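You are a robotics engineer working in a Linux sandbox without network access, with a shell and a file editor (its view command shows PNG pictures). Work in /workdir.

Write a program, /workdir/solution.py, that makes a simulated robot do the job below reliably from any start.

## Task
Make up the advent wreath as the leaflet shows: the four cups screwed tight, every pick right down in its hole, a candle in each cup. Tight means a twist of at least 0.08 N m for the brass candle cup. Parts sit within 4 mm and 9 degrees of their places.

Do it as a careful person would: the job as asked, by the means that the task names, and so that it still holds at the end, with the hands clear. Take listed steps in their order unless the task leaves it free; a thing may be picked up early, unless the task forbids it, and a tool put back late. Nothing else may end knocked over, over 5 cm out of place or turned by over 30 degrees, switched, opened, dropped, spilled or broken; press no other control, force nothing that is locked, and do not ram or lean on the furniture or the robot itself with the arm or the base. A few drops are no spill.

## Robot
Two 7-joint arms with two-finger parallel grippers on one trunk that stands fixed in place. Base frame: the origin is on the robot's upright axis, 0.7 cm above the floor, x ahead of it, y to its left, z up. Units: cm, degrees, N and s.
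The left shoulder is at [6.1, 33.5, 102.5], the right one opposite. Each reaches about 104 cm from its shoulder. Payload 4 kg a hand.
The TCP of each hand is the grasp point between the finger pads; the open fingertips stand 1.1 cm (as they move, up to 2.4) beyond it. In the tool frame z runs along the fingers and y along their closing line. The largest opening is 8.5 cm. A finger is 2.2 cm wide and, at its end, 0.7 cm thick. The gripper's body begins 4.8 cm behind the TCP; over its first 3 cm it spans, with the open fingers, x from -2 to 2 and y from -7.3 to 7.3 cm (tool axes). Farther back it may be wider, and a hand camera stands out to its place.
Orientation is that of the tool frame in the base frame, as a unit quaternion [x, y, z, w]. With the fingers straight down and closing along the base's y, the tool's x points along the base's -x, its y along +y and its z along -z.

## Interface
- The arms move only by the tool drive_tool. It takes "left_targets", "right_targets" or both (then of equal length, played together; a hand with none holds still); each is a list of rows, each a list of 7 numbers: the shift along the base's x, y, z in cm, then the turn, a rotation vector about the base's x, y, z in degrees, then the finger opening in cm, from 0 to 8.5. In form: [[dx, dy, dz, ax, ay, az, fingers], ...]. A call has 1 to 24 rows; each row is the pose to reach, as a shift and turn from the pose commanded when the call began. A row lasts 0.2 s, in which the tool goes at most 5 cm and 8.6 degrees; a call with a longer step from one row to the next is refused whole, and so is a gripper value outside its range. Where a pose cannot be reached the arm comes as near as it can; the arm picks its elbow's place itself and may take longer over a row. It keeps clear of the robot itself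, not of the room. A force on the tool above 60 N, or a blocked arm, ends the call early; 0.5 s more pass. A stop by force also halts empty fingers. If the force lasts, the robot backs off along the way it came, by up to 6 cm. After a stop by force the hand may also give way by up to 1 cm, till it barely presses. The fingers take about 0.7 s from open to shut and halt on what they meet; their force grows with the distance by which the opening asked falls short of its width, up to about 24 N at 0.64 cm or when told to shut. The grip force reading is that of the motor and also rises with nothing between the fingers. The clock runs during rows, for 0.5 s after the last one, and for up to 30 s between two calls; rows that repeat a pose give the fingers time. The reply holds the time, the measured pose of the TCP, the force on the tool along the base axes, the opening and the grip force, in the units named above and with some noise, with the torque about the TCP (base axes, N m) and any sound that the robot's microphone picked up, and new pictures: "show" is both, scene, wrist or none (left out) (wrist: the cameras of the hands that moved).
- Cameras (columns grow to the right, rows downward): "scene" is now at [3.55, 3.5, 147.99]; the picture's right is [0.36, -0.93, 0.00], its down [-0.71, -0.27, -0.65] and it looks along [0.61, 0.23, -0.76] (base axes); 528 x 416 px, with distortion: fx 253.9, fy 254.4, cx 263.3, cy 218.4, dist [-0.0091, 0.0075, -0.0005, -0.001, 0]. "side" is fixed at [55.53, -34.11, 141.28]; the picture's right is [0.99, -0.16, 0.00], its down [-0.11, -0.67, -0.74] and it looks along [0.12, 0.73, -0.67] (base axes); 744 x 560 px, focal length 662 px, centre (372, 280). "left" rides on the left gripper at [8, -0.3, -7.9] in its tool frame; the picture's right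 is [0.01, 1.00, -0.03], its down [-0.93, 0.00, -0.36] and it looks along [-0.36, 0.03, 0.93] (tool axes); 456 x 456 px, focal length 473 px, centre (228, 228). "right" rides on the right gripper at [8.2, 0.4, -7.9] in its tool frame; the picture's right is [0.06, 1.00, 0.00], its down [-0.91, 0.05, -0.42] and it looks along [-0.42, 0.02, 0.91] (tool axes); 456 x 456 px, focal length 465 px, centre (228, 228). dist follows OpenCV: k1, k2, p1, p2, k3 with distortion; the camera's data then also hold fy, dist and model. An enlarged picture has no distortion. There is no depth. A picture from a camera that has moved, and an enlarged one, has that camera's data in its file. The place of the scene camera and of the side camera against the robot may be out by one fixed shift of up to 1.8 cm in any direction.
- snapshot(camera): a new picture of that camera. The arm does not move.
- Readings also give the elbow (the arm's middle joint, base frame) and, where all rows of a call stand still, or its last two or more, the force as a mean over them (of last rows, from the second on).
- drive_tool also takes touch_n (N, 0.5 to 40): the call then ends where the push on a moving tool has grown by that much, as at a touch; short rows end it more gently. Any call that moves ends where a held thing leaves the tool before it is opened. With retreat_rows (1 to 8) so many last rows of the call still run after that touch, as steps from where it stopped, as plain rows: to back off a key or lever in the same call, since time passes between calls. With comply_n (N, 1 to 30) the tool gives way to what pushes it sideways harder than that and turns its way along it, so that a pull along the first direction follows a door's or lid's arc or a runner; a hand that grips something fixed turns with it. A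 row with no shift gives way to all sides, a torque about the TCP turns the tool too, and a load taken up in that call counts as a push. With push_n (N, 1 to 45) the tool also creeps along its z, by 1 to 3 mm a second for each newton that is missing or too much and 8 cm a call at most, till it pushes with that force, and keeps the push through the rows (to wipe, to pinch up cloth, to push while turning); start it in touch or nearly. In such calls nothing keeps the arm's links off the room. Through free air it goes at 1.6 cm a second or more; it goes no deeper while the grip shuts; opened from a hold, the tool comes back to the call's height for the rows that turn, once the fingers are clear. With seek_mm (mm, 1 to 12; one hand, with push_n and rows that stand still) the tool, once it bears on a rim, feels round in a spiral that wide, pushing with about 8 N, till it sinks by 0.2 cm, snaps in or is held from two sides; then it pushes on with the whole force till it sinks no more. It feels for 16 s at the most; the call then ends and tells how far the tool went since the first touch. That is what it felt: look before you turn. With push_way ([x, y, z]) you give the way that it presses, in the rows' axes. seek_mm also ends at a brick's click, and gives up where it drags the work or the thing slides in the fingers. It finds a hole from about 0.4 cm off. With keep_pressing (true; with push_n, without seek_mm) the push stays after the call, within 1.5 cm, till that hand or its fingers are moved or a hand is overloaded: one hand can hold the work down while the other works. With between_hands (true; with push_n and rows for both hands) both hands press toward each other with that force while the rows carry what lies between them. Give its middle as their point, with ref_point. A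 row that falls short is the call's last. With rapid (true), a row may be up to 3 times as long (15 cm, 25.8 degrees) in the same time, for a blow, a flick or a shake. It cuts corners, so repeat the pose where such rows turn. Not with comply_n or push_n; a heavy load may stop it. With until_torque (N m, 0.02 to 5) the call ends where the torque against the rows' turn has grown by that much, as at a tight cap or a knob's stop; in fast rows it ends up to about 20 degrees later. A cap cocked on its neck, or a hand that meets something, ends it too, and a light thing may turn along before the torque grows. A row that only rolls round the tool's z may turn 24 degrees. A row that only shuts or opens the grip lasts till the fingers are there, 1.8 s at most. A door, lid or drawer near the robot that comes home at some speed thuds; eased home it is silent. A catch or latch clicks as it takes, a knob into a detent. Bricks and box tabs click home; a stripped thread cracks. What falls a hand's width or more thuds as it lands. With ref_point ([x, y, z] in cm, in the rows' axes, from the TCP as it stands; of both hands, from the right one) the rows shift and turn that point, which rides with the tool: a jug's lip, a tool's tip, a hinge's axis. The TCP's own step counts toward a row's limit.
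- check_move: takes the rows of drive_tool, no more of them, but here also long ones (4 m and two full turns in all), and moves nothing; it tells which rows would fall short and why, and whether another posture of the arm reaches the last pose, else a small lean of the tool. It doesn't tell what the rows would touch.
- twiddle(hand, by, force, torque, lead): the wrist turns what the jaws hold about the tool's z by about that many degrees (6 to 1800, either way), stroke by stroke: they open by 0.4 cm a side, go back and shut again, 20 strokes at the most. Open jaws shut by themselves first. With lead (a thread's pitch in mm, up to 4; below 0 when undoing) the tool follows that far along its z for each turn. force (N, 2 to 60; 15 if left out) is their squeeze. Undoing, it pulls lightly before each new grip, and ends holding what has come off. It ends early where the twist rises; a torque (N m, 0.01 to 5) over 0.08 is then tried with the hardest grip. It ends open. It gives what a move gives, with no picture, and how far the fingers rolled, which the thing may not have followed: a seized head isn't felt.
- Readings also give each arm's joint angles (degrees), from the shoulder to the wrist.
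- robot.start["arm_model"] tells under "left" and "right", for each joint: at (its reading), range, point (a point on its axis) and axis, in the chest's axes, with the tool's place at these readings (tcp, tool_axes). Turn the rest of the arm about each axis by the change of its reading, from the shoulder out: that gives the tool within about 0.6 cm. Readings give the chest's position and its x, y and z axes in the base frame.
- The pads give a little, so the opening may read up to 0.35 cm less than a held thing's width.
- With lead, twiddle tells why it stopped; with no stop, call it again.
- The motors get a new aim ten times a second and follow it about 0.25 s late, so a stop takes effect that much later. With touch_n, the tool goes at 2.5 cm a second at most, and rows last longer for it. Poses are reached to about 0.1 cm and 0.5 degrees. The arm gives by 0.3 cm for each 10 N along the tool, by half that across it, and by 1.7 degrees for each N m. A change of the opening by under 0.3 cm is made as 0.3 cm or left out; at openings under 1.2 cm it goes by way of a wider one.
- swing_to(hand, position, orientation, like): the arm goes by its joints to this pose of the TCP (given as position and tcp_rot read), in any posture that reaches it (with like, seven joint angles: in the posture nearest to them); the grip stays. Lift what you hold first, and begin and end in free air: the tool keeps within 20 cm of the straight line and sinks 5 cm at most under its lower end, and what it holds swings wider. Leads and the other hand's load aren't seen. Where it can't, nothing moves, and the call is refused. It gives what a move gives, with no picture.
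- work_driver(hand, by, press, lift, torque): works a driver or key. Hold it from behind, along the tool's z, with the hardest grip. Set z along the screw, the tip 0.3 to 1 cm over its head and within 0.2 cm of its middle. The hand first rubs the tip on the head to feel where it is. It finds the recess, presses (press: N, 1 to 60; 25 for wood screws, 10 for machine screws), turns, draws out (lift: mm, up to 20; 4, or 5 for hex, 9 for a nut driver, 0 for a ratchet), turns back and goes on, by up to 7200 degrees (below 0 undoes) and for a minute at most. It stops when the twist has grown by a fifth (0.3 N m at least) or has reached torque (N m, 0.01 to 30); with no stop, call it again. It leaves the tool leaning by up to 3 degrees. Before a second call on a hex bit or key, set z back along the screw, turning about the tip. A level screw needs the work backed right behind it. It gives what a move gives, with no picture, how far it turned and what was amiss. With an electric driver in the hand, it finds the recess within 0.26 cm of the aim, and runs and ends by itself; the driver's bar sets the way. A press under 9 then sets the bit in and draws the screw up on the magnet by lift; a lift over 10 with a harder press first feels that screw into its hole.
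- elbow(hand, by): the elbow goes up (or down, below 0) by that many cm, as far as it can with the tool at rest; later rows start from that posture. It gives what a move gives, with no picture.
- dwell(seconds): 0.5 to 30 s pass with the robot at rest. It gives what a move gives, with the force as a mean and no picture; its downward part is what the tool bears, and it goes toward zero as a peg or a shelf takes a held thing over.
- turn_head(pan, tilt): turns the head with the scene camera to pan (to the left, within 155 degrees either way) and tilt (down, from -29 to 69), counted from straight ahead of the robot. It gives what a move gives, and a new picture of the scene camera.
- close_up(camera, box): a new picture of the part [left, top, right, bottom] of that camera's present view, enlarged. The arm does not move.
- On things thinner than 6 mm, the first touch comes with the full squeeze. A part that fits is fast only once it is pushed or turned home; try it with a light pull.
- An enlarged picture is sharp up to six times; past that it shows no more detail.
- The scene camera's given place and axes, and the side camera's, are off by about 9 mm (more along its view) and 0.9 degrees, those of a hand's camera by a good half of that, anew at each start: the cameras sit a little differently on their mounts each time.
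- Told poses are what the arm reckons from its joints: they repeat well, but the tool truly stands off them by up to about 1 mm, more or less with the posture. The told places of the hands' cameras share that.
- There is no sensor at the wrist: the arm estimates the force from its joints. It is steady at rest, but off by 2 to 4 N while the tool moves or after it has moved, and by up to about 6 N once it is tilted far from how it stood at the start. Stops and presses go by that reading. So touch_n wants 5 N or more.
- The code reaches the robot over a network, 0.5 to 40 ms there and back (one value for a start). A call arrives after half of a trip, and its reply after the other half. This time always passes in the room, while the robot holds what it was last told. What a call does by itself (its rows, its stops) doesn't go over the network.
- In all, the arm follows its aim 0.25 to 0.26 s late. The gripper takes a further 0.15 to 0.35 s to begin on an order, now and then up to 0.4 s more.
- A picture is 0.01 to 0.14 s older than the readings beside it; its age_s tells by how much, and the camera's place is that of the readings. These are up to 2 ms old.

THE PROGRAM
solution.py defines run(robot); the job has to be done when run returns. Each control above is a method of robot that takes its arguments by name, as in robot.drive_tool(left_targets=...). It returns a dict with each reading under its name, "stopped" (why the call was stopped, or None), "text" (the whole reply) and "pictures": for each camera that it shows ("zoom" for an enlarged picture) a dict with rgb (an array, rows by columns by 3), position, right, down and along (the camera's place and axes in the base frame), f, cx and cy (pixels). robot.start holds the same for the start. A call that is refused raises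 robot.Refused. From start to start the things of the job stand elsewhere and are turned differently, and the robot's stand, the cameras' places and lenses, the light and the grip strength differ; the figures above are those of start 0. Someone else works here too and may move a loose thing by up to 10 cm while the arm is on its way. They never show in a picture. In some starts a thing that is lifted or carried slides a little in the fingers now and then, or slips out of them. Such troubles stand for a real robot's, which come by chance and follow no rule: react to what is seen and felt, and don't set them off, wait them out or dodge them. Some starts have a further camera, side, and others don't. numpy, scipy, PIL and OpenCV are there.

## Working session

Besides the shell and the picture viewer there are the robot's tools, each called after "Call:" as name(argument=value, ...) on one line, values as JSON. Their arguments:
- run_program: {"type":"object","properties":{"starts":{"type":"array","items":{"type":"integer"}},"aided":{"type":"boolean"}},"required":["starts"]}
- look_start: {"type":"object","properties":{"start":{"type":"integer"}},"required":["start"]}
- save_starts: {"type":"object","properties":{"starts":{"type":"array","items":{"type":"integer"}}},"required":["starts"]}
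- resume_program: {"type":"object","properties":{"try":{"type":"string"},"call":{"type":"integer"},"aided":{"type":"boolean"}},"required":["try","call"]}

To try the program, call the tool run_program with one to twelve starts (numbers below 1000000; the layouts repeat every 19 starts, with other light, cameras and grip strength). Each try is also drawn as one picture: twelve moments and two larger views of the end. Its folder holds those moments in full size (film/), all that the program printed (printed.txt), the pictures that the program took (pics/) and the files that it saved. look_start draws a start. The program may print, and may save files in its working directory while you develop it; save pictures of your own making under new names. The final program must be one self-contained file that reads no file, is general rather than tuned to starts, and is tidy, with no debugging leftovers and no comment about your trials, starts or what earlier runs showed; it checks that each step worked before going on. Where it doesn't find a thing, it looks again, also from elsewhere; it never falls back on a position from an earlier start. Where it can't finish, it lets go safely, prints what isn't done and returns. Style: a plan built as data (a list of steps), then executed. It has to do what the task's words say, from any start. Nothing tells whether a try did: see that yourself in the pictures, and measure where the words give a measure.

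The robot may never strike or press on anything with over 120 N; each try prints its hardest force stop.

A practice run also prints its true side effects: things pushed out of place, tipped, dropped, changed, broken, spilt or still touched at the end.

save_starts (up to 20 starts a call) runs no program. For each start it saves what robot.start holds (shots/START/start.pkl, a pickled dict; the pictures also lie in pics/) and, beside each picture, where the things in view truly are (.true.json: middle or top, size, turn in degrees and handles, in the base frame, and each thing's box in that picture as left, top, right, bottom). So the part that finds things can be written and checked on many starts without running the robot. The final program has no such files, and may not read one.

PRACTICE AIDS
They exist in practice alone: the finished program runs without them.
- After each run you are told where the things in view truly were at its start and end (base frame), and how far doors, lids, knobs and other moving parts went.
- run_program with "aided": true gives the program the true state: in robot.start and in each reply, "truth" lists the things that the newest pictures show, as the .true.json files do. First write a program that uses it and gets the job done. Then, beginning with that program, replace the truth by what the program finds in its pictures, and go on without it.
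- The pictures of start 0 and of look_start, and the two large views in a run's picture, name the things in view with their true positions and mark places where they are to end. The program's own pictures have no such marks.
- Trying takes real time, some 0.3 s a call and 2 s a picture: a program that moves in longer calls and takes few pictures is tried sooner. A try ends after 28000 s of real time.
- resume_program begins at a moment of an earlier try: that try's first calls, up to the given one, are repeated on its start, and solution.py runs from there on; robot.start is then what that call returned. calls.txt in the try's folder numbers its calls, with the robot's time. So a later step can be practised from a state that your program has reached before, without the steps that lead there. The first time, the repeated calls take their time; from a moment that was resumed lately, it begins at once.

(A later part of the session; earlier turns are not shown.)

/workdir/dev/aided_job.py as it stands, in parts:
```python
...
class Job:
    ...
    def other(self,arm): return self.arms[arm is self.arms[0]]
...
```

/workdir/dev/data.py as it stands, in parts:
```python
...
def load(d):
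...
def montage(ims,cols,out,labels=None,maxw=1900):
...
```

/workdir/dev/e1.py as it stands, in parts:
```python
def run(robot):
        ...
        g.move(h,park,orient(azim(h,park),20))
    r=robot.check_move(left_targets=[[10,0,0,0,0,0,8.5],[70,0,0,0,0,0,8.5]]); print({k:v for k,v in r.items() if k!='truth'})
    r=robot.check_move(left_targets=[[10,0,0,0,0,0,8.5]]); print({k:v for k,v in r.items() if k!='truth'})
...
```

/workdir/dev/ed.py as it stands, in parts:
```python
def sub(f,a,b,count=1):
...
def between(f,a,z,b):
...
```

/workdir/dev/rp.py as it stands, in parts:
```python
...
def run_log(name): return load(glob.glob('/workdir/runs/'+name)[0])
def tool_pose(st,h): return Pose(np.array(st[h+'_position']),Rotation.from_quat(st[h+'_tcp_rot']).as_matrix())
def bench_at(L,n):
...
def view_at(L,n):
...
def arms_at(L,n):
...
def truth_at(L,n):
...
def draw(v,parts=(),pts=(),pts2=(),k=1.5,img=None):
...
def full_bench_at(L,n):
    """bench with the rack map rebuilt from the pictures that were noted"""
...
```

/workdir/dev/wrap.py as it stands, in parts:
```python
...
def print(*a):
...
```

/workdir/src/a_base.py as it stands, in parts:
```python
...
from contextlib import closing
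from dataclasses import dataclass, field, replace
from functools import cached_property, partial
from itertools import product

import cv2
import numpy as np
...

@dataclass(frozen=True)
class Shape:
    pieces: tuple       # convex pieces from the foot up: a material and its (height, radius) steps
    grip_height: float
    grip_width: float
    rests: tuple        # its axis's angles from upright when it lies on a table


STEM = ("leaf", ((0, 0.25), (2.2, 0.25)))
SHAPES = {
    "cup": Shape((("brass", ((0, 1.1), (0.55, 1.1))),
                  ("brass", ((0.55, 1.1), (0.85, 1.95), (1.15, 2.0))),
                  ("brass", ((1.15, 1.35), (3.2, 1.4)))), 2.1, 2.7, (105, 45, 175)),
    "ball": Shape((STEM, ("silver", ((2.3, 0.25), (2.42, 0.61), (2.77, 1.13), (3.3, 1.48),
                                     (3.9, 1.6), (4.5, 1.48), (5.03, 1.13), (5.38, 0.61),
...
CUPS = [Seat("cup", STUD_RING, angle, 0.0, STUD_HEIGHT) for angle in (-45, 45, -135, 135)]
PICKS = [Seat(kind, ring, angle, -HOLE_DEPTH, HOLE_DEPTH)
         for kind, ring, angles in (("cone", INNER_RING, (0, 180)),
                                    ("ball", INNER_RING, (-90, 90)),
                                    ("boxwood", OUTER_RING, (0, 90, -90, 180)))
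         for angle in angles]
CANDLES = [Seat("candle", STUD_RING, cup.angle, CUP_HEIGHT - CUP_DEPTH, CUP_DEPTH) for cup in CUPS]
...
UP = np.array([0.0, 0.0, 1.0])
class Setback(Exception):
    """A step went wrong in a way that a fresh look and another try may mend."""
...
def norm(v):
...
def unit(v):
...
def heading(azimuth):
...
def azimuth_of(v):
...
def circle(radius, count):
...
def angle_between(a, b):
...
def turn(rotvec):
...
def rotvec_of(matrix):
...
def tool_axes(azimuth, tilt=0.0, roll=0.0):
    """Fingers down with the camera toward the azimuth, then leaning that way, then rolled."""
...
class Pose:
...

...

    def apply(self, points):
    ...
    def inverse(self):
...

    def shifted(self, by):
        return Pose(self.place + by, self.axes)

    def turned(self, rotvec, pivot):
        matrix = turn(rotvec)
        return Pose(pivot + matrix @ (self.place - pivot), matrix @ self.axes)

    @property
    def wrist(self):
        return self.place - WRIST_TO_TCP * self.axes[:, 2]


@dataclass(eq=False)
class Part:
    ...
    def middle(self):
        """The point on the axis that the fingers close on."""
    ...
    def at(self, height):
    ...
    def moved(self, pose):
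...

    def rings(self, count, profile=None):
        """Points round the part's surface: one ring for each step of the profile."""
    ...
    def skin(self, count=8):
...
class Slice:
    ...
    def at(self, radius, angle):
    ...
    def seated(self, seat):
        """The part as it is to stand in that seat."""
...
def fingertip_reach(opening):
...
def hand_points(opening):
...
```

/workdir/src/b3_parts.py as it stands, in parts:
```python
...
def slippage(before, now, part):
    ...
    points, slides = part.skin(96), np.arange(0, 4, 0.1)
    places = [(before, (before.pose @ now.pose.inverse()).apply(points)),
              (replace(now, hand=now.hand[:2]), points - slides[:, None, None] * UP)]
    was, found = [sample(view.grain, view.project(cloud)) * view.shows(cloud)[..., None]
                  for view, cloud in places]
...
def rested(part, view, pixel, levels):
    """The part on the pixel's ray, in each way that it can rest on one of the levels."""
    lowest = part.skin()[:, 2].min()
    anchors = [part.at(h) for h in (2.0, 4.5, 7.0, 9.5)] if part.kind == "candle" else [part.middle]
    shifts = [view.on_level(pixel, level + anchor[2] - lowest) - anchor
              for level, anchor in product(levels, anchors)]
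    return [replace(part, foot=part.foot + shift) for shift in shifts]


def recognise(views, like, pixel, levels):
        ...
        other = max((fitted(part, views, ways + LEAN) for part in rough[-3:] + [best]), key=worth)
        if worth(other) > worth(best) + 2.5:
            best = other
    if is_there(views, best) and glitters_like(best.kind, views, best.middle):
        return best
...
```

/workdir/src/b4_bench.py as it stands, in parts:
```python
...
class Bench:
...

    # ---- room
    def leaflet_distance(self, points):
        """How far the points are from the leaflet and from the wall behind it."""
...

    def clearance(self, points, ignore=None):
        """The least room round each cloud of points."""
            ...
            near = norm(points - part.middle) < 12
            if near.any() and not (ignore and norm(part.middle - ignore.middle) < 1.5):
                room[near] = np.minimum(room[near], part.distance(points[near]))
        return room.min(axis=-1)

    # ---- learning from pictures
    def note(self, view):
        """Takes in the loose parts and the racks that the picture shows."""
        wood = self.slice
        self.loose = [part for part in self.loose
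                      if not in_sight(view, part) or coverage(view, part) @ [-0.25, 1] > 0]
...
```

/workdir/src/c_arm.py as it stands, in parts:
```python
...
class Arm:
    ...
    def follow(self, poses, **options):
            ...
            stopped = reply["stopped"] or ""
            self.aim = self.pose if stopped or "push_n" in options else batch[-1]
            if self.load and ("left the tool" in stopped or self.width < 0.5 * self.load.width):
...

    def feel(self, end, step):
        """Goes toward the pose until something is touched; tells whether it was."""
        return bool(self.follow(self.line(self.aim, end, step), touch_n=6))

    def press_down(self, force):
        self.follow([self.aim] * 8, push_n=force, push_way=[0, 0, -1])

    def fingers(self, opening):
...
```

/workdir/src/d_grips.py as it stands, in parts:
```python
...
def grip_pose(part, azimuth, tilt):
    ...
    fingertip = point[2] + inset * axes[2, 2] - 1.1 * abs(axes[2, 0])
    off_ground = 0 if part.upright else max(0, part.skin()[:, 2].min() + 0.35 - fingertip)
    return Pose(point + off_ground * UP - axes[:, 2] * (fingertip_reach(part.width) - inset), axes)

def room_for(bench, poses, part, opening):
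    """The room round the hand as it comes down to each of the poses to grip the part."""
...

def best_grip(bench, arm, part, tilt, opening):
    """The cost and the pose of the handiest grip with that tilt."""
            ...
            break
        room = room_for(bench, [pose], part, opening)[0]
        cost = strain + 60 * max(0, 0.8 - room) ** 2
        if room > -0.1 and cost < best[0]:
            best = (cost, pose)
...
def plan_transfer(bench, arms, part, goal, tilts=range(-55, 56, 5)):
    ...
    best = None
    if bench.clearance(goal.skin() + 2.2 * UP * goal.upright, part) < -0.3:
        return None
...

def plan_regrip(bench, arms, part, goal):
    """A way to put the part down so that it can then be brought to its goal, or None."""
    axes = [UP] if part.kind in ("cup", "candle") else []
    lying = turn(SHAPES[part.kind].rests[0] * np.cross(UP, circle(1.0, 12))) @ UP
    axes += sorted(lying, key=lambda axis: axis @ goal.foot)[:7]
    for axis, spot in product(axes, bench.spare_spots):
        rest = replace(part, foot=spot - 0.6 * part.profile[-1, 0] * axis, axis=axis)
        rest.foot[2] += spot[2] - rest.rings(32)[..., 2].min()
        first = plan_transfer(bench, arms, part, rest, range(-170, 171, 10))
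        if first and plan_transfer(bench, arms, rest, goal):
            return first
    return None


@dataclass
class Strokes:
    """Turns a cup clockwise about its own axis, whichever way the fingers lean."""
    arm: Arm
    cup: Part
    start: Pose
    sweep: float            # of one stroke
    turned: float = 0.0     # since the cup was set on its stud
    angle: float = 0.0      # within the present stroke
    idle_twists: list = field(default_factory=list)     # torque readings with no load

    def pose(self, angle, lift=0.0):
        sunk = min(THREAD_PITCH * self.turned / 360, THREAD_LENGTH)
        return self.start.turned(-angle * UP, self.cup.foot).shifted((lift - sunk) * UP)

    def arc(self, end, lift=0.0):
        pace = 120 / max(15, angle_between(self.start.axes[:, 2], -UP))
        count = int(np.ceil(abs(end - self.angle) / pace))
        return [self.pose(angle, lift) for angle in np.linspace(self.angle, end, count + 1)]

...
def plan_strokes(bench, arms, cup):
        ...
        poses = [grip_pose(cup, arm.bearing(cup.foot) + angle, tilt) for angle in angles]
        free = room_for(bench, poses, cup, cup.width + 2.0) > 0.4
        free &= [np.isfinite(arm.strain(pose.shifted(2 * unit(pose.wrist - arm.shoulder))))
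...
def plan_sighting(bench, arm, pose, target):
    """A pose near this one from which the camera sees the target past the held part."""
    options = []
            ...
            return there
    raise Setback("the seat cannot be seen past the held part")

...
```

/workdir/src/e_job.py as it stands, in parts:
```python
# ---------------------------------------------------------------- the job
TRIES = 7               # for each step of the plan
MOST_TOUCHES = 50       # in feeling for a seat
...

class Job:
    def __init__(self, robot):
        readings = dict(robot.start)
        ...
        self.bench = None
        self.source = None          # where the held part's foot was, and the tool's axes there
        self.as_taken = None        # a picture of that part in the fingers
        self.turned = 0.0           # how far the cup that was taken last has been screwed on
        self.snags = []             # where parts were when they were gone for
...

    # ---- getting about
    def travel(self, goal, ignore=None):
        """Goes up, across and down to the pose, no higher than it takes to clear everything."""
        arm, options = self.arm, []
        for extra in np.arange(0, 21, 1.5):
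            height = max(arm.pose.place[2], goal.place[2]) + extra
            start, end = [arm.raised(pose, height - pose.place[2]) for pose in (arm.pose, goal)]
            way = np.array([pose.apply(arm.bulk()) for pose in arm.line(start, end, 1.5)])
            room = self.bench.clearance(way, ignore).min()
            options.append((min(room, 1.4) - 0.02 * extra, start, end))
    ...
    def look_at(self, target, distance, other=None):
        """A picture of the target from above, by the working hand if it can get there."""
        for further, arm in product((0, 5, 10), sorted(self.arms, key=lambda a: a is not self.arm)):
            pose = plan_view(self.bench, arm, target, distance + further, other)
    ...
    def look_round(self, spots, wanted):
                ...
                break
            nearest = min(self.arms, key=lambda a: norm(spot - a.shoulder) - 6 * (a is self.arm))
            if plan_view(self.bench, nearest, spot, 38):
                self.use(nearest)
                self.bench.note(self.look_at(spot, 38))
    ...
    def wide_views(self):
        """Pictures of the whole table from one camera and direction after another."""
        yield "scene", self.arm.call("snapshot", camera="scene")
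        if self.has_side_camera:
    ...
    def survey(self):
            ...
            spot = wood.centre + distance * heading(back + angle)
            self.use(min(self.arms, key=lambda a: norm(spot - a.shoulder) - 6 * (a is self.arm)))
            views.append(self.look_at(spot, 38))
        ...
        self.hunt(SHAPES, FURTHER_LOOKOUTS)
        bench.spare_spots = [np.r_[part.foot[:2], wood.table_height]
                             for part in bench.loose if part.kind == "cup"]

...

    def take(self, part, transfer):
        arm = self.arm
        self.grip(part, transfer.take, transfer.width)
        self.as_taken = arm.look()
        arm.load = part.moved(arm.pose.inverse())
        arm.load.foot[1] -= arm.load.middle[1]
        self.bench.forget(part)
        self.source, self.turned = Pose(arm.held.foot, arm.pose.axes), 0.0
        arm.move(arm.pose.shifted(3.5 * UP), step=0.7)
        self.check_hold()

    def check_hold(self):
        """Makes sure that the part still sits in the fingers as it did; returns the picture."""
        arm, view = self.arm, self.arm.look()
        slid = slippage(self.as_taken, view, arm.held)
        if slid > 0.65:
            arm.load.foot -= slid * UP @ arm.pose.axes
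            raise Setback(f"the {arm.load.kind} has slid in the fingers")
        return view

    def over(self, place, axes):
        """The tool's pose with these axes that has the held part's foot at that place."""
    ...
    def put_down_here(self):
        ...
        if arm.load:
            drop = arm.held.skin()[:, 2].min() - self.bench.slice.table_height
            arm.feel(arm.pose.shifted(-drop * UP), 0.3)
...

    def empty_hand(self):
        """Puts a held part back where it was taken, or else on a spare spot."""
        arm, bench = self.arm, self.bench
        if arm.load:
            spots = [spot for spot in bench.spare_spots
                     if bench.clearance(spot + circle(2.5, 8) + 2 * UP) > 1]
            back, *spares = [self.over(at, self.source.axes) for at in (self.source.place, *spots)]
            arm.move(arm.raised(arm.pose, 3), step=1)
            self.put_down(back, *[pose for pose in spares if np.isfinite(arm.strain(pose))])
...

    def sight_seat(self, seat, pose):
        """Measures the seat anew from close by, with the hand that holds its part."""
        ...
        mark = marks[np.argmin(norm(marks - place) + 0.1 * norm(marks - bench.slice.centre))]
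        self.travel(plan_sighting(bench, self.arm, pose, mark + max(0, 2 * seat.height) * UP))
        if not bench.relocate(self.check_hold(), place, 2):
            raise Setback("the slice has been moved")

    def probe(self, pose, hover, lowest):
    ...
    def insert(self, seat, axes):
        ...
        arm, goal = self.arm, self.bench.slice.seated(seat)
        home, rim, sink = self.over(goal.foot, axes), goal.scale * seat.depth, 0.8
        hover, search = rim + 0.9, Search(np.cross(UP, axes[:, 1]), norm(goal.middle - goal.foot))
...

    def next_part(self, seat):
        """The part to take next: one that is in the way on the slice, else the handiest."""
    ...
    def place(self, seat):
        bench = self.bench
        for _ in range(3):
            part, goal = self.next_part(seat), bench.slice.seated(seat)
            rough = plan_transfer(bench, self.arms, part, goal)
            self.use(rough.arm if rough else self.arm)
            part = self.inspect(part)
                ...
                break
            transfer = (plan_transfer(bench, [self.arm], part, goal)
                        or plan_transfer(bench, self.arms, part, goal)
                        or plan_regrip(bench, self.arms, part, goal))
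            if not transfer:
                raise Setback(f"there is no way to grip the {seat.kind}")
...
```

```bash
cd /workdir/dev && python3 tl.py 018_start54 680 687 | cut -c1-200; python3 tl.py 018_start54 895 901 | cut -c1-200; cat > t1.py <<'E'
from rp import *
L=run_log('018_start54')
for n in (683,684,685,897,898,899,900):
    l=L[n]; P=tool_pose(l['state'],'left'); print(n,l['args']['left_targets'][-1],P.place,rotvec_of(P.axes@tool_pose(L[n-1]['state'],'left').axes.T)); print('   ',l['reply']['text'][:500].replace('\n',' | '))
E
python3 t1.py
```

```text
680 1322 move 3 rz-0  [66.87 11.89 83.84] c-50 w4.00 [-0.4 -2.9 -1.5] tz0.01  
681 1327 feel 24 rz0 {'touch': 6} [66.88 11.87 82.16] c-50 w4.00 [-1.6 -1.5 -1.3] tz-0.01  
682 1328 feel 2 rz0 {'touch': 6} [66.86 11.91 82.09] c-50 w4.00 [-1.3 -1.4 -0.4] tz0.01  
683 1329 feel 12 rz0 {'touch': 6} [66.85 11.91 82.09] c-50 w4.00 [-1.  -1.6 -1.3] tz0.05 stopped in row 4 (left hand): the force  
684 1331 press_d 8 rz0 {'push_': [0, 0, -1]} [66.94 11.86 82.1 ] c-50 w4.00 [-5.6  0.4 14. ] tz0.17  
685 1333 move 4 rz-0  [66.84 11.87 83.93] c-50 w4.00 [-0.9 -0.1 -2.6] tz-0.16  
686 1334 move 4 rz-0  [66.86 11.89 86.96] c-50 w4.00 [-1.6 -1.5 -1.6] tz-0.01  
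687 1336 move 9 rz27  [75.92  6.52 82.09] c-23 w4.00 [-2.5 -3.7 -0.6] tz0.17  
895 1742 move 3 rz0  [66.84 11.96 83.63] c-41 w4.00 [-2.3 -3.9 -2.4] tz0.12  
896 1748 feel 24 rz-0 {'touch': 6} [66.86 11.86 82.13] c-41 w4.00 [-0.5 -3.5 -0.7] tz0.31  
897 1749 feel 12 rz0 {'touch': 6} [66.85 11.87 82.04] c-42 w4.00 [-1.8 -4.2 -2.9] tz0.30 stopped in row 5 (left hand): the force  
898 1751 press_d 8 rz0 {'push_': [0, 0, -1]} [66.82 11.91 81.84] c-42 w4.00 [-8.7 -0.8 13. ] tz0.21  
899 1753 fingers 1 rz0  [66.81 11.92 81.81] c-42 w4.97 [-1.4 -3.8 -2.1] tz0.22  
900 1755 move 4 rz-0  [66.78 11.9  86.24] c-42 w4.97 [-2.2 -3.3 -2.4] tz0.22  
901 1756 fingers 1 rz0  [66.78 11.89 86.24] c-42 w5.96 [-2.2 -3.1 -2.4] tz0.22  
683 [0.0, 0.0, -1.7522745442931154, 0.0, 0.0, 0.0, 0.0] [66.85 11.91 82.09] [0. 0. 0.]
    time_s: 1329.3 | left_position: [66.85, 11.91, 82.09] | left_tcp_rot: [0.9, -0.417, 0.118, 0.054] | left_ft_force: [-1.0, -1.6, -1.3] | left_wrist_torque: [0.06, -0.08, 0.05] | left_width: 4.0 | left_grip_force: 38.6 | left_joint angles: [-4.3, 56.1, -39.8, 74.5, 33.7, 47.6, 11.6] | left_elbow: [40.51, 36.32, 126.29] | right_position: [36.22, -33.46, 105.43] | right_tcp_rot: [0.999, -0.001, 0.045, -0.002] | right_ft_force: [-0.2, 2.0, -1.7] | right_wrist_torque: [-0.33, -0.09, -0.07] | right_width: 3.53 | right_grip_force:
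684 [0.0, 0.0, 0.0, 0.0, 0.0, 0.0, 0.0] [66.94 11.86 82.1 ] [-0.1  -0.21  0.01]
    time_s: 1331.4 | left_position: [66.94, 11.86, 82.1] | left_tcp_rot: [0.9, -0.417, 0.12, 0.054] | left_ft_force: [-5.6, 0.4, 14.0] | left_mean force: [-5.25, 0.17, 12.29] | left_wrist_torque: [0.12, 0.04, 0.17] | left_width: 4.0 | left_grip_force: 38.2 | left_joint angles: [-4.3, 56.2, -39.8, 74.5, 33.7, 47.4, 11.7] | left_elbow: [40.6, 36.3, 126.2] | right_position: [36.18, -33.46, 105.45] | right_tcp_rot: [0.999, -0.001, 0.045, -0.002] | right_ft_force: [-0.2, 1.9, -1.6] | right_mean force: [-0.17, 1.95, -1.67] | right_w
685 [0.0, 0.0, 3.0, -7.504502259876012e-15, -5.8020356380973494e-15, -2.297535837137923e-16, 0.0] [66.84 11.87 83.93] [0.08 0.21 0.09]
    time_s: 1332.8 | left_position: [66.84, 11.87, 83.93] | left_tcp_rot: [0.9, -0.416, 0.118, 0.054] | left_ft_force: [-0.9, -0.1, -2.6] | left_wrist_torque: [-0.01, -0.27, -0.16] | left_width: 4.0 | left_grip_force: 38.4 | left_joint angles: [-4.4, 54.7, -40.4, 73.6, 32.5, 49.7, 12.3] | left_elbow: [39.92, 36.3, 127.1] | right_position: [36.22, -33.46, 105.43] | right_tcp_rot: [0.999, -0.001, 0.045, -0.002] | right_ft_force: [0.0, 1.9, -1.6] | right_wrist_torque: [-0.32, -0.07, -0.06] | right_width: 3.53 | right_grip_force: 
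897 [0.0, 0.0, -1.7522745442931154, 0.0, 0.0, 0.0, 0.0] [66.85 11.87 82.04] [-0.06 -0.24 -0.13]
    time_s: 1749.0 | left_position: [66.85, 11.87, 82.04] | left_tcp_rot: [0.913, -0.345, 0.207, 0.073] | left_ft_force: [-1.8, -4.2, -2.9] | left_wrist_torque: [0.47, -0.58, 0.3] | left_width: 4.0 | left_grip_force: 38.6 | left_joint angles: [-4.2, 50.0, -31.4, 88.5, 29.5, 25.2, 4.4] | left_elbow: [37.89, 36.0, 129.81] | right_position: [36.23, -33.46, 105.43] | right_tcp_rot: [0.999, -0.001, 0.045, -0.002] | right_ft_force: [-0.5, 2.3, -0.4] | right_wrist_torque: [-0.49, -0.06, 0.18] | right_width: 3.53 | right_grip_force: 0
898 [0.0, 0.0, 0.0, 0.0, 0.0, 0.0, 0.0] [66.82 11.91 81.84] [ 0.06 -0.31 -0.25]
    time_s: 1751.3 | left_position: [66.82, 11.91, 81.84] | left_tcp_rot: [0.911, -0.347, 0.209, 0.072] | left_ft_force: [-8.7, -0.8, 13.0] | left_mean force: [-8.01, -1.23, 11.62] | left_wrist_torque: [0.49, -0.74, 0.21] | left_width: 4.0 | left_grip_force: 38.2 | left_joint angles: [-4.2, 50.2, -31.3, 88.8, 29.7, 24.5, 4.6] | left_elbow: [38.01, 35.99, 129.69] | right_position: [36.17, -33.48, 105.46] | right_tcp_rot: [0.999, -0.001, 0.046, -0.002] | right_ft_force: [-0.7, 2.2, -0.4] | right_mean force: [-0.62, 2.26, -0.4]
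899 [0.0, 0.0, 0.0, 0.0, 0.0, 0.0, 5.0] [66.81 11.92 81.81] [ 0.09 -0.15 -0.07]
    time_s: 1753.3 | left_position: [66.81, 11.92, 81.81] | left_tcp_rot: [0.911, -0.348, 0.21, 0.071] | left_ft_force: [-1.4, -3.8, -2.1] | left_mean force: [-1.38, -3.73, -1.92] | left_wrist_torque: [0.37, -0.48, 0.22] | left_width: 4.97 | left_grip_force: 0.1 | left_joint angles: [-4.2, 50.0, -31.1, 89.1, 29.7, 24.1, 4.6] | left_elbow: [37.89, 35.92, 129.8] | right_position: [36.22, -33.48, 105.44] | right_tcp_rot: [0.999, -0.001, 0.044, -0.002] | right_ft_force: [-0.9, 1.4, 0.0] | right_mean force: [-0.9, 1.33, -0.01] | ri
900 [-0.009999999999990905, 0.009999999999999787, 5.469999999999999, 0.08860763653504962, -0.15245557126988646, -0.07221579691730184, 5.0] [66.78 11.9  86.24] [-0.09  1.16  0.12]
    time_s: 1754.6 | left_position: [66.78, 11.9, 86.24] | left_tcp_rot: [0.913, -0.346, 0.201, 0.075] | left_ft_force: [-2.2, -3.3, -2.4] | left_wrist_torque: [0.27, -0.44, 0.22] | left_width: 4.97 | left_grip_force: 0.1 | left_joint angles: [-6.0, 47.0, -34.8, 86.1, 26.9, 31.7, 6.7] | left_elbow: [36.29, 36.81, 131.41] | right_position: [36.22, -33.48, 105.44] | right_tcp_rot: [0.999, -0.001, 0.044, -0.002] | right_ft_force: [-1.0, 1.7, -0.2] | right_wrist_torque: [-0.32, -0.23, 0.02] | right_width: 3.53 | right_grip_force: 
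```

```bash
cd /workdir/dev && cat > t1.py <<'E'
from rp import *
L=run_log('018_start48'); ks=[237,239]; vs=[view_at(L,k) for k in ks]; b=bench_at(L,240); p=min(b.loose,key=lambda p:norm(p.foot-[55.4,2.5,74]))
print(p, merit(vs,p)); u=fitted(Part('cup',p.scale,p.middle-p.scale*2.1*UP),vs,SLIDE+RISE); print(u,merit(vs,u))
like=min(bench_at(L,236).loose,key=lambda p:norm(p.foot-[55.4,2.5,74])); px=sorted(blobs(vs[0],like),key=lambda q:norm(q-vs[0].centre))[0]
levels=b.slice.table_height+b.slice.scale*np.array([0,.5,1,1.5])*5
q=max(rested(replace(like,axis=UP),vs[0],px,levels),key=lambda part: sum(coverage(view, part) @ [-0.4, 1] for view in vs)); print(q); q2=fitted(q,vs,SLIDE+RISE); print(q2,merit(vs,q2))
print([t for t in truth_at(L,239) if t[0]=='cup'])
montage([draw(v,[x]) for x in (p,u) for v in vs],4,'/workdir/v/a.png')
E
python3 t1.py
```

```text
Part(kind='cup', scale=np.float64(0.9529756002776255), foot=array([55.39,  2.51, 74.34]), axis=array([ 0.06, -0.11,  0.99])) 30.284912489499504
Part(kind='cup', scale=np.float64(0.9529756002776255), foot=array([55.42,  2.54, 74.  ]), axis=array([0., 0., 1.])) 28.254165591000962
Part(kind='cup', scale=np.float64(0.9529756002776255), foot=array([55.43,  2.55, 74.16]), axis=array([0., 0., 1.]))
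Part(kind='cup', scale=np.float64(0.9529756002776255), foot=array([55.48,  2.39, 74.37]), axis=array([0., 0., 1.])) 27.431583784934055
[('cup', array([49.7, 25.6, 75.7]), 105, 93.0), ('cup', array([75.4, 12.2, 80.4]), 0, 131.0), ('cup', array([58.2,  8.6, 75.6]), 0, -57.0)]
```

```bash
cd /workdir/dev && cat ed.py && cat > t2.py <<'E'
from ed import *
sub('b3_parts.py','''        if worth(other) > worth(best) + 2.5:
            best = other
''','''        if other.upright:
            best = max(best, fitted(other.stood_up(), views, ways), key=worth)
        if worth(other) > worth(best) + 2.5:
            best = other
''')
sub('a_base.py','''    def rings(self, count''','''    def shifted(self, by):
        return replace(self, foot=self.foot + by)

    def stood_up(self):
        return Part(self.kind, self.scale, self.middle - norm(self.middle - self.foot) * UP)

    def rings(self, count''')
sub('a_base.py','''    @property
    def upright(self):''','''    @property
    def lowest(self):
        return self.rings(32)[..., 2].min()

    @property
    def upright(self):''')
sub('b3_parts.py','''    lowest = part.skin()[:, 2].min()
    anchors = [part.at(h) for h in (2.0, 4.5, 7.0, 9.5)] if part.kind == "candle" else [part.middle]
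    shifts = [view.on_level(pixel, level + anchor[2] - lowest) - anchor
              for level, anchor in product(levels, anchors)]
    return [replace(part, foot=part.foot + shift) for shift in shifts]
''','''    anchors = [part.at(h) for h in (2.0, 4.5, 7.0, 9.5)] if part.kind == "candle" else [part.middle]
    return [part.shifted(view.on_level(pixel, level + anchor[2] - part.lowest) - anchor)
            for level, anchor in product(levels, anchors)]
''')
sub('c_arm.py','''    def feel(self, end, step):
        """Goes toward the pose until something is touched; tells whether it was."""
        return bool(self.follow(self.line(self.aim, end, step), touch_n=6))

    def press_down(self, force):
        self.follow([self.aim] * 8, push_n=force, push_way=[0, 0, -1])
''','''    def feel(self, end, step, force=6):
        """Goes toward the pose until something is touched; tells whether it was."""
        return bool(self.follow(self.line(self.aim, end, step), touch_n=force))
''')
sub('c_arm.py','''self.pose if stopped or "push_n" in options else''','''self.pose if stopped else''')
sub('d_grips.py','part.skin()[:, 2].min() + 0.35','part.lowest + 0.35')
E
python3 t2.py; cat > t1.py <<'E'
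from rp import *
# how often press_down was used, and the final depth of each insertion
import re
for d in sorted(glob.glob('/workdir/runs/01[478]_*')):
    s=open(d+'/notes.txt').read()
    print(d[-11:],' '.join(f'{k[:3]}{float(z):.2f}' for k,z in re.findall(r'insert \( the (\w+) .*? off \[ *\S+ +\S+ +(\S+?) *\]',s)))
E
python3 t1.py
```

```text
def sub(f,a,b,count=1):
    p='/workdir/'+(f if '/' in f else 'src/'+f); s=open(p).read()
    assert s.count(a)>=1,(f,a[:70]); assert count!=1 or s.count(a)==1,('many',f,a[:70]); open(p,'w').write(s.replace(a,b))
def between(f,a,z,b):
    p='/workdir/'+(f if '/' in f else 'src/'+f); s=open(p).read(); i=s.index(a); j=s.index(z,i+1) if z else len(s); open(p,'w').write(s[:i]+b+s[j:])
014_start11 cup0.19 cup0.19 cup0.17 cup0.60 con0.23 con0.04 bal-0.01 bal-0.02 box0.19 box0.11 box0.19 box0.03 can0.08 can0.11 can0.17 can0.03
014_start13 cup0.03 cup0.22 cup0.14 cup0.48
014_start17 cup0.18 cup0.32 cup0.51 cup0.57 cup0.17 cup0.05 con-0.07 con-0.04 bal0.05 bal0.05 box0.33 box0.25 box0.17 box0.17 can0.08 can0.07 can0.16 can0.09
/014_start2 cup0.37 cup0.53 cup0.60 cup0.27 con-0.12 con-0.12 bal-0.22 bal-0.16 box0.18 box0.11 box0.32 box0.39 can-0.10 can0.05 can0.03 can-0.07
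/014_start4 cup0.23 cup0.25 cup0.27 cup0.26 con0.16 con0.18 bal-0.17 bal-0.01 box0.35 box0.29 box0.18 box0.23 can0.20 can0.19 can0.17 can0.10
/014_start5 cup0.26 cup0.19 cup0.24 cup0.49 con0.01 con-0.18 bal-0.12 bal-0.01 box0.16 box-0.02 box0.16 box0.12 can-0.01 can-0.00 can0.08 can0.08
/014_start6 cup0.21 cup0.21 cup0.18 cup0.12 con0.05 con0.06 bal-0.01 bal0.01 box0.29 box0.30 box0.15 box0.29 can0.13 can-0.06 can0.03 can0.04
/014_start7 cup0.30 cup0.29 cup0.30 cup0.23 con0.10 con0.16 bal0.04
/014_start8 cup0.27 cup0.17 cup0.20 cup0.13 con0.06 con0.03 bal-0.39 bal0.11 box0.07 box0.06 box0.15 box0.21 can0.11 can0.19 can0.23 can0.18
/014_start9 cup0.40 cup0.50 cup0.48 cup0.57 con-0.15 con-0.02 bal-0.20 bal-0.03 box0.06 box0.11 box0.06 box0.35 can0.47 can-0.07 can0.10 can0.04
017_start53 cup0.23 cup0.26 cup0.24 cup0.21 con-0.28 con-0.04 bal-0.15 bal-0.08 box0.13 box0.12 box-0.14 box0.27 can0.12 can0.01 can-0.76 can-0.00
/017_start7 cup0.51 cup0.12 cup0.35 cup0.07 con0.11 con0.03 bal0.10 bal0.02 box0.23 box-0.01 box0.22 box0.05 can0.19 can0.08 can0.04 can0.11
018_start48 cup0.37 cup0.12 cup0.58
018_start50 cup0.43 cup0.28 cup0.29 cup0.45
018_start52 cup0.17 cup0.13 cup0.27 cup0.54 con0.17 con-0.13 bal-0.16
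018_start54 cup0.08 cup0.74 cup0.02 cup0.50 con-0.00 con-0.00 bal-0.09 bal-0.01 box0.12 box0.18 box0.79
```

```bash
cd /workdir/dev && cat > t2.py <<'E'
from ed import *
between('d_grips.py','def plan_regrip','@dataclass\nclass Strokes','''def plan_regrip(bench, arms, part, goal):
    """A way to put the part down so that it can then be brought to its goal, or None."""
    axes = [UP] if part.kind in ("cup", "candle") else []
    lying = turn(SHAPES[part.kind].rests[0] * np.cross(UP, circle(1.0, 12))) @ UP
    axes += sorted(lying, key=lambda axis: axis @ goal.foot)[:7]
    for axis, spot in product(axes, bench.free_spots()):
        rest = replace(part, axis=axis).put_on(spot)
        first = plan_transfer(bench, arms, part, rest, range(-170, 171, 10))
        if first and plan_transfer(bench, arms, rest, goal):
            return first
    return None


def plan_rescue(bench, arms, part):
    """A way to lift the part out of a tight spot, closing on it in any direction, or None."""
    options = []
    for arm, azimuth, spot in product(arms, range(0, 360, 10), bench.free_spots()):
        take = arm.leaned_into_reach(Pose(part.middle + UP, tool_axes(azimuth)), part.middle)
        across, along, _ = take.inverse().apply(part.skin(24)).T
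        ends = np.percentile(along[abs(across) < 1.4], [0, 100])
        width, fingertips = np.ptp(ends), max(part.lowest + 0.5, part.middle[2] - 1.2)
        take = take.shifted(ends.mean() * take.axes[:, 1]
                            + (fingertips + fingertip_reach(width) - take.place[2]) * UP)
        goal = part.put_on(spot)
        give = take.shifted(goal.foot - part.foot)
        room = room_for(bench, [take, give], width + part.leeway).min()
        cost = arm.strain(take) + arm.strain(give) + 3 * width + crampedness(room)
        if np.isfinite(cost) and norm(goal.foot - part.foot) > 4:
            options.append(Transfer(cost, arm, take, give, width, goal))
    return min(options, key=lambda option: option.cost, default=None)


''')
between('d_grips.py','def room_for','def best_grip','''def room_for(bench, poses, opening):
    """The room round the hand as it comes down to each of the poses."""
    points = np.array([pose.apply(hand_points(opening)) for pose in poses])
    return bench.clearance(np.hstack([points, points + 2 * UP]))


def crampedness(room):
    return 60 * max(0, 0.8 - room) ** 2 if room > -0.1 else np.inf


''')
sub('d_grips.py','''        room = room_for(bench, [pose], part, opening)[0]
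        cost = strain + 60 * max(0, 0.8 - room) ** 2
        if room > -0.1 and cost < best[0]:''','''        cost = strain + crampedness(room_for(bench, [pose], opening)[0])
        if cost < best[0]:''')
sub('d_grips.py','goal.upright, part) < -0.3','goal.upright) < -0.3')
sub('d_grips.py','room_for(bench, poses, cup, cup.width + 2.0)','room_for(bench, poses, cup.width + 2.0)')
sub('a_base.py','''    def stood_up(self):''','''    def put_on(self, spot):
        """The part, leaning as it does, on that spot of a table."""
        return self.shifted(spot - np.r_[self.skin().mean(axis=0)[:2], self.lowest])

    def stood_up(self):''')
sub('b4_bench.py','''    # ---- room
''','''    def without(self, part):
        """The bench as it is once that part has been taken away."""
        bench = copy(self)
        bench.forget(part)
        bench.filled = [seat for seat, other in zip(self.filled, self.seated)
                        if norm(other.middle - part.middle) > 1]
        return bench

    # ---- room
''')
sub('b4_bench.py','def clearance(self, points, ignore=None):','def clearance(self, points):')
sub('b4_bench.py',''' and not (ignore and norm(part.middle - ignore.middle) < 1.5):''',':')
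sub('b4_bench.py','''        return room.min(axis=-1)
''','''        return room.min(axis=-1)

    def free_spots(self):
        """The spare spots that nothing is on, the roomiest first."""
        rooms = self.clearance(np.reshape(self.spare_spots, (-1, 1, 3)) + circle(3.5, 12) + 2 * UP)
        return [self.spare_spots[i] for i in np.argsort(-rooms) if rooms[i] > 0]
''')
sub('a_base.py','from dataclasses','from copy import copy\nfrom dataclasses')
E
python3 t2.py; cat > t1.py <<'E'
from rp import *
for d in sorted(glob.glob('/workdir/runs/01[478]_*')):
    L=load(d); n=next(j for j,l in enumerate(L) if 'place' in l['stack']); b=bench_at(L,n); F=Pose(b.slice.centre,b.leaflet.axes).inverse()
    print(d[-11:],'%.2f'%b.slice.scale,'leaf',F.apply(b.leaflet.place)[:2],' '.join('%s(%.0f %.0f)'%(p.kind[:3],*F.apply(p.foot)[:2]) for p in sorted(b.loose,key=lambda p:(p.kind,F.apply(p.foot)[0]+F.apply(p.foot)[1]))))
E
python3 t1.py
```

```text
014_start11 1.04 leaf [12.94  0.  ] bal(-17 21) bal(-3 19) box(-18 -19) box(-9 -19) box(-1 -19) box(7 -18) can(-15 33) can(-8 31) can(-1 29) can(6 26) con(-10 20) con(5 17) cup(-18 -9) cup(-20 -2) cup(-18 5) cup(-19 13)
014_start13 0.94 leaf [15.37  2.  ] bal(15 -14) bal(-9 19) bal(5 19) box(-15 -20) box(-7 -20) box(-0 -21) box(7 -21) can(-10 30) can(-4 30) can(3 29) can(9 29) con(-2 19) con(11 19) cup(-17 -7) cup(-14 2) cup(-15 10) cup(-15 17)
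014_start17 0.99 leaf [15.41  2.  ] bal(-10 21) bal(3 17) box(-16 -16) box(-8 -18) box(-1 -20) box(7 -22) can(-3 29) can(4 32) can(10 34) can(17 36) con(-3 22) con(11 23) cup(-16 -7) cup(-15 -0) cup(-15 6) cup(-14 12)
/014_start2 1.06 leaf [16.18  0.  ] bal(-10 19) bal(6 17) box(-12 -23) box(-4 -22) box(4 -21) box(12 -20) can(-13 -43) can(-9 26) can(-1 28) can(6 30) can(13 32) con(-3 19) con(12 20) cup(-13 -11) cup(-15 -5) cup(-15 4) cup(-15 10) cup(0 0)
/014_start4 0.95 leaf [14.44 -2.  ] bal(-10 15) bal(4 17) box(-16 -22) box(-8 -21) box(-1 -20) box(6 -19) can(-2 27) can(5 27) can(11 26) can(18 26) con(-3 16) con(10 18) cup(-15 -15) cup(-16 -9) cup(-16 0) cup(-16 11)
/014_start5 0.99 leaf [15.85 -2.  ] bal(-9 19) bal(7 16) box(-14 -21) box(-6 -20) box(2 -18) box(9 -17) can(-10 25) can(-3 27) can(3 30) can(9 32) con(-2 19) con(12 21) cup(-19 -20) cup(-17 -8) cup(-14 2) cup(-17 12)
/014_start6 0.98 leaf [15.83  2.  ] bal(-13 24) bal(2 23) box(-17 -17) box(-9 -17) box(-2 -18) box(6 -18) can(-10 33) can(-3 32) can(3 32) can(10 31) con(-4 22) con(9 24) cup(-12 -8) cup(-16 3) cup(-16 14) cup(-6 14)
/014_start7 0.92 leaf [15.66 -2.  ] bal(-15 20) bal(-2 17) box(-15 -23) box(-8 -23) box(-1 -24) box(6 -24) can(-13 29) can(-7 28) can(-1 26) can(6 25) con(-9 19) con(4 15) cup(-17 -12) cup(-17 -5) cup(-14 0) cup(-16 9)
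/014_start8 1.03 leaf [13.79  2.  ] bal(-13 20) bal(1 20) box(-18 -18) box(-10 -18) box(-2 -19) box(6 -20) can(-15 -48) can(-10 30) can(-2 30) can(5 30) con(-6 20) con(8 20) cup(-16 -9) cup(-17 -2) cup(-18 6) cup(-18 16)
/014_start9 1.03 leaf [14.37  0.  ] bal(-13 16) bal(1 19) box(-13 -19) box(-5 -18) box(3 -18) box(11 -18) can(-14 25) can(-7 27) can(-0 28) can(7 30) con(-6 18) con(8 21) cup(-17 -13) cup(17 -40) cup(-17 -4) cup(-19 4) cup(-18 11)
017_start53 1.05 leaf [13.53  2.  ] bal(-15 18) bal(-0 19) box(-16 -16) box(-8 -17) box(-0 -18) box(8 -18) can(-13 26) can(-6 29) can(1 32) can(8 34) con(-8 18) con(7 20) cup(-16 -8) cup(-18 -1) cup(-19 5) cup(-17 12)
/017_start7 0.93 leaf [15.68 -2.  ] bal(-15 20) bal(-2 17) box(-15 -23) box(-8 -23) box(-1 -24) box(6 -25) can(-13 29) can(-7 28) can(-1 26) can(6 25) con(-9 19) con(4 15) cup(-17 -12) cup(-17 -5) cup(-14 0) cup(-16 9)
018_start48 0.95 leaf [12.98 -2.  ] bal(-14 17) bal(-1 17) box(-16 -24) box(-8 -23) box(-1 -22) box(6 -22) can(-8 25) can(-1 24) can(5 24) can(12 24) con(-7 17) con(6 16) cup(-16 -10) cup(-19 -4) cup(-18 2) cup(-16 10)
018_start50 1.07 leaf [13.8 -2. ] bal(-13 20) bal(2 18) box(-17 -20) box(-9 -18) box(-0 -17) box(8 -15) can(-8 27) can(-0 26) can(7 25) can(15 25) con(-6 19) con(9 17) cup(-18 -11) cup(-16 -5) cup(-18 1) cup(-16 9)
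018_start52 0.97 leaf [16.14  0.  ] bal(-8 14) bal(6 18) box(-11 -19) box(-4 -19) box(4 -19) box(12 -19) can(-13 26) can(-6 28) can(-0 31) can(6 34) con(-1 16) con(12 20) cup(-16 -11) cup(-14 -0) cup(-16 6) cup(-16 14)
018_start54 0.95 leaf [14.96  2.  ] bal(-9 19) bal(4 19) box(-14 -22) box(-7 -20) box(-0 -17) box(7 -15) can(-11 27) can(-4 28) can(2 29) can(9 30) con(-3 19) con(11 18) cup(-13 -12) cup(-15 -6) cup(-14 -0) cup(-14 12)
```

```bash
cd /workdir/dev && cat > t2.py <<'E'
from ed import *
sub('d_grips.py','''@dataclass
class Strokes''','''def plan_handling(bench, arms, part, goal):
    """The part's next move toward its goal, by the first arm if it can, or None."""
    bench = bench.without(part)
    return (plan_transfer(bench, arms[:1], part, goal) or plan_transfer(bench, arms[1:], part, goal)
            or plan_regrip(bench, arms, part, goal) or plan_rescue(bench, arms, part))


@dataclass
class Strokes''')
sub('d_grips.py','''    options = []
    for arm, tilt in product(arms, range(0, 46, 5)):''','''    bench, options = bench.without(cup), []
    for arm, tilt in product(arms, range(0, 46, 5)):''')
sub('d_grips.py','''past the held part."""''','''past the held part, or None."""''')
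sub('d_grips.py','''    raise Setback("the seat cannot be seen past the held part")''','''    return None''')
sub('e_job.py','TRIES = 7  ','TRIES = 10 ')
sub('e_job.py','''class Job:
''','''@dataclass(frozen=True)
class Hold:
    """How things were when the fingers had just closed on a part."""
    pose: Pose
    load: Part
    view: View


class Job:
''')
sub('e_job.py','''        self.source = None          # where the held part's foot was, and the tool's axes there
        self.as_taken = None        # a picture of that part in the fingers
''','''        self.hold = None
''')
sub('e_job.py','''        arm, options = self.arm, []
''','''        arm, bench, options = self.arm, self.bench.without(ignore) if ignore else self.bench, []
''')
sub('e_job.py','self.bench.clearance(way, ignore)','bench.clearance(way)')
sub('e_job.py','''        bench.spare_spots = [np.r_[part.foot[:2], wood.table_height]
                             for part in bench.loose if part.kind == "cup"]''','''        bench.spare_spots = [np.r_[part.foot[:2], wood.table_height] for part in bench.loose
                             if part.kind == "cup" and norm(part.foot - wood.centre) < 26]''')
between('e_job.py','    def take(self','    def over(self','''    def take(self, part, transfer):
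        arm = self.arm
        self.grip(part, transfer.take, transfer.width)
        arm.load = part.moved(arm.pose.inverse())
        arm.load.foot[1] = part.moved(transfer.take.inverse()).foot[1]
        self.hold, self.turned = Hold(arm.pose, arm.load, arm.look()), 0.0
        self.bench.forget(part)
        arm.move(arm.pose.shifted(3.5 * UP), step=0.7)
        self.check_hold()

    def check_hold(self):
        """Sees how the part sits in the fingers now, and returns the picture."""
        arm, view = self.arm, self.arm.look()
        slid = slippage(self.hold.view, view, self.hold.load.moved(arm.pose))
        arm.load = self.hold.load.shifted(-slid * UP @ arm.pose.axes)
        if slid > 0.65:
            raise Setback(f"the {arm.load.kind} has slid in the fingers")
        return view

''')
sub('b3_parts.py','''    places = [(before, (before.pose @ now.pose.inverse()).apply(points)),
              (replace(now, hand=now.hand[:2]), points - slides[:, None, None] * UP)]
''','''    before, now = (replace(view, hand=view.hand[:2]) for view in (before, now))
    places = [(before, (before.pose @ now.pose.inverse()).apply(points)),
              (now, points - slides[:, None, None] * UP)]
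''')
sub('e_job.py','arm.held.skin()[:, 2].min() - self','arm.held.lowest - self')
between('e_job.py','    def empty_hand','            arm.move(arm.raised(arm.pose, 3)','''    def empty_hand(self):
        """Puts a held part back where it was taken, or else on a spare spot."""
        arm = self.arm
        if arm.load:
            was = self.hold.load.moved(self.hold.pose)
            back, *spares = [self.over(part.foot, self.hold.pose.axes)
                             for part in (was, *map(was.put_on, self.bench.free_spots()))]
''')
sub('e_job.py','''        self.travel(plan_sighting(bench, self.arm, pose, mark + max(0, 2 * seat.height) * UP))
        if not bench.relocate(self.check_hold(), place, 2):
            raise Setback("the slice has been moved")
''','''        lookout = plan_sighting(bench, self.arm, pose, mark + max(0, 2 * seat.height) * UP)
        if lookout:
            self.travel(lookout)
            if not bench.relocate(self.check_hold(), place, 2):
                raise Setback("the slice has been moved")
''')
between('e_job.py','        home, rim, sink =','    def next_part','''        depth = goal.scale * seat.depth
        self.travel(self.over(goal.foot + (depth + 2.0) * UP, axes))
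        self.check_hold()
        home, hover, rim, sink = self.over(goal.foot, axes), depth + 0.9, depth, 0.8
        if seat.kind == "cup":
            # A cup sinks only a little onto its stud, so the stud's top is felt first, off centre.
            rim, sink = self.probe(home.shifted(0.55 * axes[:, 1]), hover, rim - 0.9), 0.32
        search, rims = Search(np.cross(UP, axes[:, 1]), norm(goal.middle - goal.foot)), [rim, rim]
        for _ in range(MOST_TOUCHES):
            aim, rim = home.shifted(search.likeliest()), median_high(rims)
            height = self.probe(aim, hover, rim - sink - 0.15)
            if height < rim - sink:
                break
            search.missed(arm.held.foot - goal.foot)
            rims.append(height)
            hover = max(rim, height) + 0.35
        else:
            raise Setback(f"{seat} does not go in")
        arm.feel(aim.shifted(-0.8 * UP), 0.15, force=6 if seat.kind == "cup" else 11)
        if seat.kind != "cup" and (arm.held.foot - goal.foot)[2] > rim - depth + 0.8:
            raise Setback(f"{seat} does not go right down")

''')
sub('a_base.py','from itertools import product\n','from itertools import product\nfrom statistics import median_high\n')
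sub('e_job.py','''        for _ in range(3):
            part, goal''','''        for _ in range(4):
            part, goal''')
sub('e_job.py','plan_transfer(bench, self.arms, part, goal)\n            self.use','plan_transfer(bench.without(part), self.arms, part, goal)\n            self.use')
sub('e_job.py','''            transfer = (plan_transfer(bench, [self.arm], part, goal)
                        or plan_transfer(bench, self.arms, part, goal)
                        or plan_regrip(bench, self.arms, part, goal))
''','''            transfer = plan_handling(bench, self.working_arm_first, part, goal)
''')
sub('e_job.py','sorted(self.arms, key=lambda a: a is not self.arm)):','self.working_arm_first):')
sub('e_job.py','''    # ---- getting about
''','''    # ---- getting about
    @property
    def working_arm_first(self):
        return sorted(self.arms, key=lambda arm: arm is not self.arm)

    def nearest_arm(self, spot):
        return min(self.arms, key=lambda arm: norm(spot - arm.shoulder) - 6 * (arm is self.arm))

''')
sub('e_job.py','''            nearest = min(self.arms, key=lambda a: norm(spot - a.shoulder) - 6 * (a is self.arm))
            if plan_view(self.bench, nearest, spot, 38):
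                self.use(nearest)''','''            if plan_view(self.bench, self.nearest_arm(spot), spot, 38):
                self.use(self.nearest_arm(spot))''')
sub('e_job.py','''min(self.arms, key=lambda a: norm(spot - a.shoulder) - 6 * (a is self.arm)))''','self.nearest_arm(spot))')
E
python3 t2.py; cat > t_rec.py <<'E'
"""offline: random fallen poses -> does the planner get the part home?"""
from rp import *
from multiprocessing import Pool
import collections
def fall(b,kind,rng,near):
    w=b.slice
    for _ in range(500):
        tilt=rng.choice(SHAPES[kind].rests); axis=turn(tilt*heading(rng.uniform(0,360)))@UP
        xy=near[:2]+rng.normal(size=2)*6; on=norm(xy-w.centre[:2])<w.radius-1
        p=Part(kind,w.scale,np.zeros(3),axis).put_on(np.r_[xy,w.centre[2] if on else w.table_height])
        ok=lambda p:b.clearance(p.skin(24)+.3*UP)>-.25 and b.leaflet.inverse().apply(p.middle)[0]>-34 and (on or (norm((p.skin(24)-w.centre)[:,:2])>w.radius).all())
        if not ok(p): continue
        d=unit(np.cross(axis,UP))*rng.choice([-.2,.2])
        if not on and rng.random()<.6:
            for _ in range(30):
                if ok(p.shifted(d)): p=p.shifted(d)
        return p
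def one(a):
    d,seed=a; L=load(d); rng=np.random.default_rng(seed); out=[]
    ns=[n for n,l in enumerate(L) if 'sight_seat' in l['stack'] and l['name']=='snapshot']
    b0=full_bench_at(L,ns[-1])
    for n in ns:
        m=bench_at(L,n); b=copy(b0); b.slice,b.loose,b.filled=m.slice,m.loose,m.filled
        seat=next(s for s in CUPS+PICKS+CANDLES if s not in b.filled); goal=b.slice.seated(seat); arms=arms_at(L,n)
        if KINDS and seat.kind not in KINDS: continue
        for x in arms: x.load=None; x.opening=8.5
        p=fall(b,seat.kind,rng,b.slice.centre+rng.uniform(4,16)*heading(rng.uniform(0,360))); p0=p; moves=0; res='loop'
        if p is None: continue
        for _ in range(4):
            t=plan_handling(b,arms,p,goal)
            if not t: res='none'; break
            moves+=1
            if t.goal is goal: res='ok'; break
            p=t.goal
        F=Pose(b.slice.centre,b.leaflet.axes).inverse(); q=p0.moved(F)
        out.append((seat.kind,seat.angle,res,moves,d[-11:],n,q.middle,angle_between(q.axis,UP),azimuth_of(q.axis),t.cost if t else 0))
    return out
KINDS=sys.argv[2:]
if __name__=='__main__':
    cv2.setNumThreads(0)
    ds=[d for d in sorted(glob.glob('/workdir/runs/01[47]_*')) if d[-11:] not in('014_start13','/014_start7')]
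    with Pool() as P: R=sum(P.map(one,[(d,100*s+i) for i,d in enumerate(ds) for s in range(int(sys.argv[1]))],1),[])
    pickle.dump(R,open('rec.pkl','wb'))
    for k in SHAPES: print(k,sorted(collections.Counter((r[2],r[3]) for r in R if r[0]==k).items()))
    for r in sorted(R,key=lambda r:r[:3]):
        if r[2]!='ok': print(*r[:6],r[6].round(0),'%.0f@%.0f'%r[7:9])
E
nproc; time OMP_NUM_THREADS=1 OPENBLAS_NUM_THREADS=1 python3 t_rec.py 1
```

```text
2
cup [(('none', 0), 2), (('ok', 1), 16), (('ok', 2), 24), (('ok', 3), 1)]
ball [(('none', 0), 2), (('ok', 1), 4), (('ok', 2), 14)]
cone [(('none', 0), 2), (('ok', 1), 8), (('ok', 2), 10)]
boxwood [(('none', 0), 6), (('ok', 1), 4), (('ok', 2), 22), (('ok', 3), 9)]
candle [(('none', 0), 15), (('ok', 1), 12), (('ok', 2), 12), (('ok', 3), 2)]
ball -90 none 0 014_start11 619 [ 11. -13.  -4.] 69@-115
ball -90 none 0 /014_start9 462 [13. 14. -3.] 69@97
boxwood -90 none 0 /014_start6 484 [ 11. -10.  -3.] 90@174
boxwood 90 none 0 014_start11 673 [ 7. 12. -3.] 127@136
boxwood 180 none 0 014_start11 709 [ -9. -15.  -3.] 127@173
boxwood 180 none 0 /014_start2 756 [ 15. -18.  -3.] 127@60
boxwood 180 none 0 /014_start8 460 [  8. -11.  -3.] 127@-164
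boxwood 180 none 0 /017_start7 536 [12. -8. -3.] 90@-160
candle -135 none 0 014_start11 787 [ -6. -13.  -4.] 90@179
candle -135 none 0 014_start17 843 [14. 10. -4.] 90@89
candle -135 none 0 /014_start8 516 [ 7. -4.  1.] 90@168
candle -135 none 0 /014_start9 606 [  6. -11.  -4.] 90@-163
candle -135 none 0 /017_start7 596 [ 8. 10. -4.] 90@-16
candle -45 none 0 014_start17 787 [11. -7. -4.] 90@75
candle -45 none 0 /014_start2 776 [ 15. -13.  -4.] 90@-95
candle -45 none 0 /014_start4 519 [11.  6. -4.] 90@95
candle -45 none 0 /014_start8 478 [  2. -14.  -4.] 90@149
candle 45 none 0 /014_start9 588 [ 10. -16.  -4.] 90@92
candle 45 none 0 017_start53 651 [ 2. -8.  1.] 90@128
candle 135 none 0 014_start17 861 [  6. -15.  -4.] 90@1
candle 135 none 0 /014_start4 573 [10. -4.  1.] 90@-29
candle 135 none 0 /014_start9 624 [ 1. 16. -4.] 90@17
candle 135 none 0 /017_start7 616 [12. -2. -4.] 90@-102
cone 0 none 0 014_start17 438 [ 7. -1.  2.] 90@167
cone 180 none 0 014_start17 456 [  6. -13.  -3.] 119@-89
cup -135 none 0 /017_start7 252 [13.  1. -3.] 105@40
cup 45 none 0 /014_start9 179 [  4. -13.  -3.] 105@7
real	3m51.338s
user	6m59.907s
sys	0m0.823s
```

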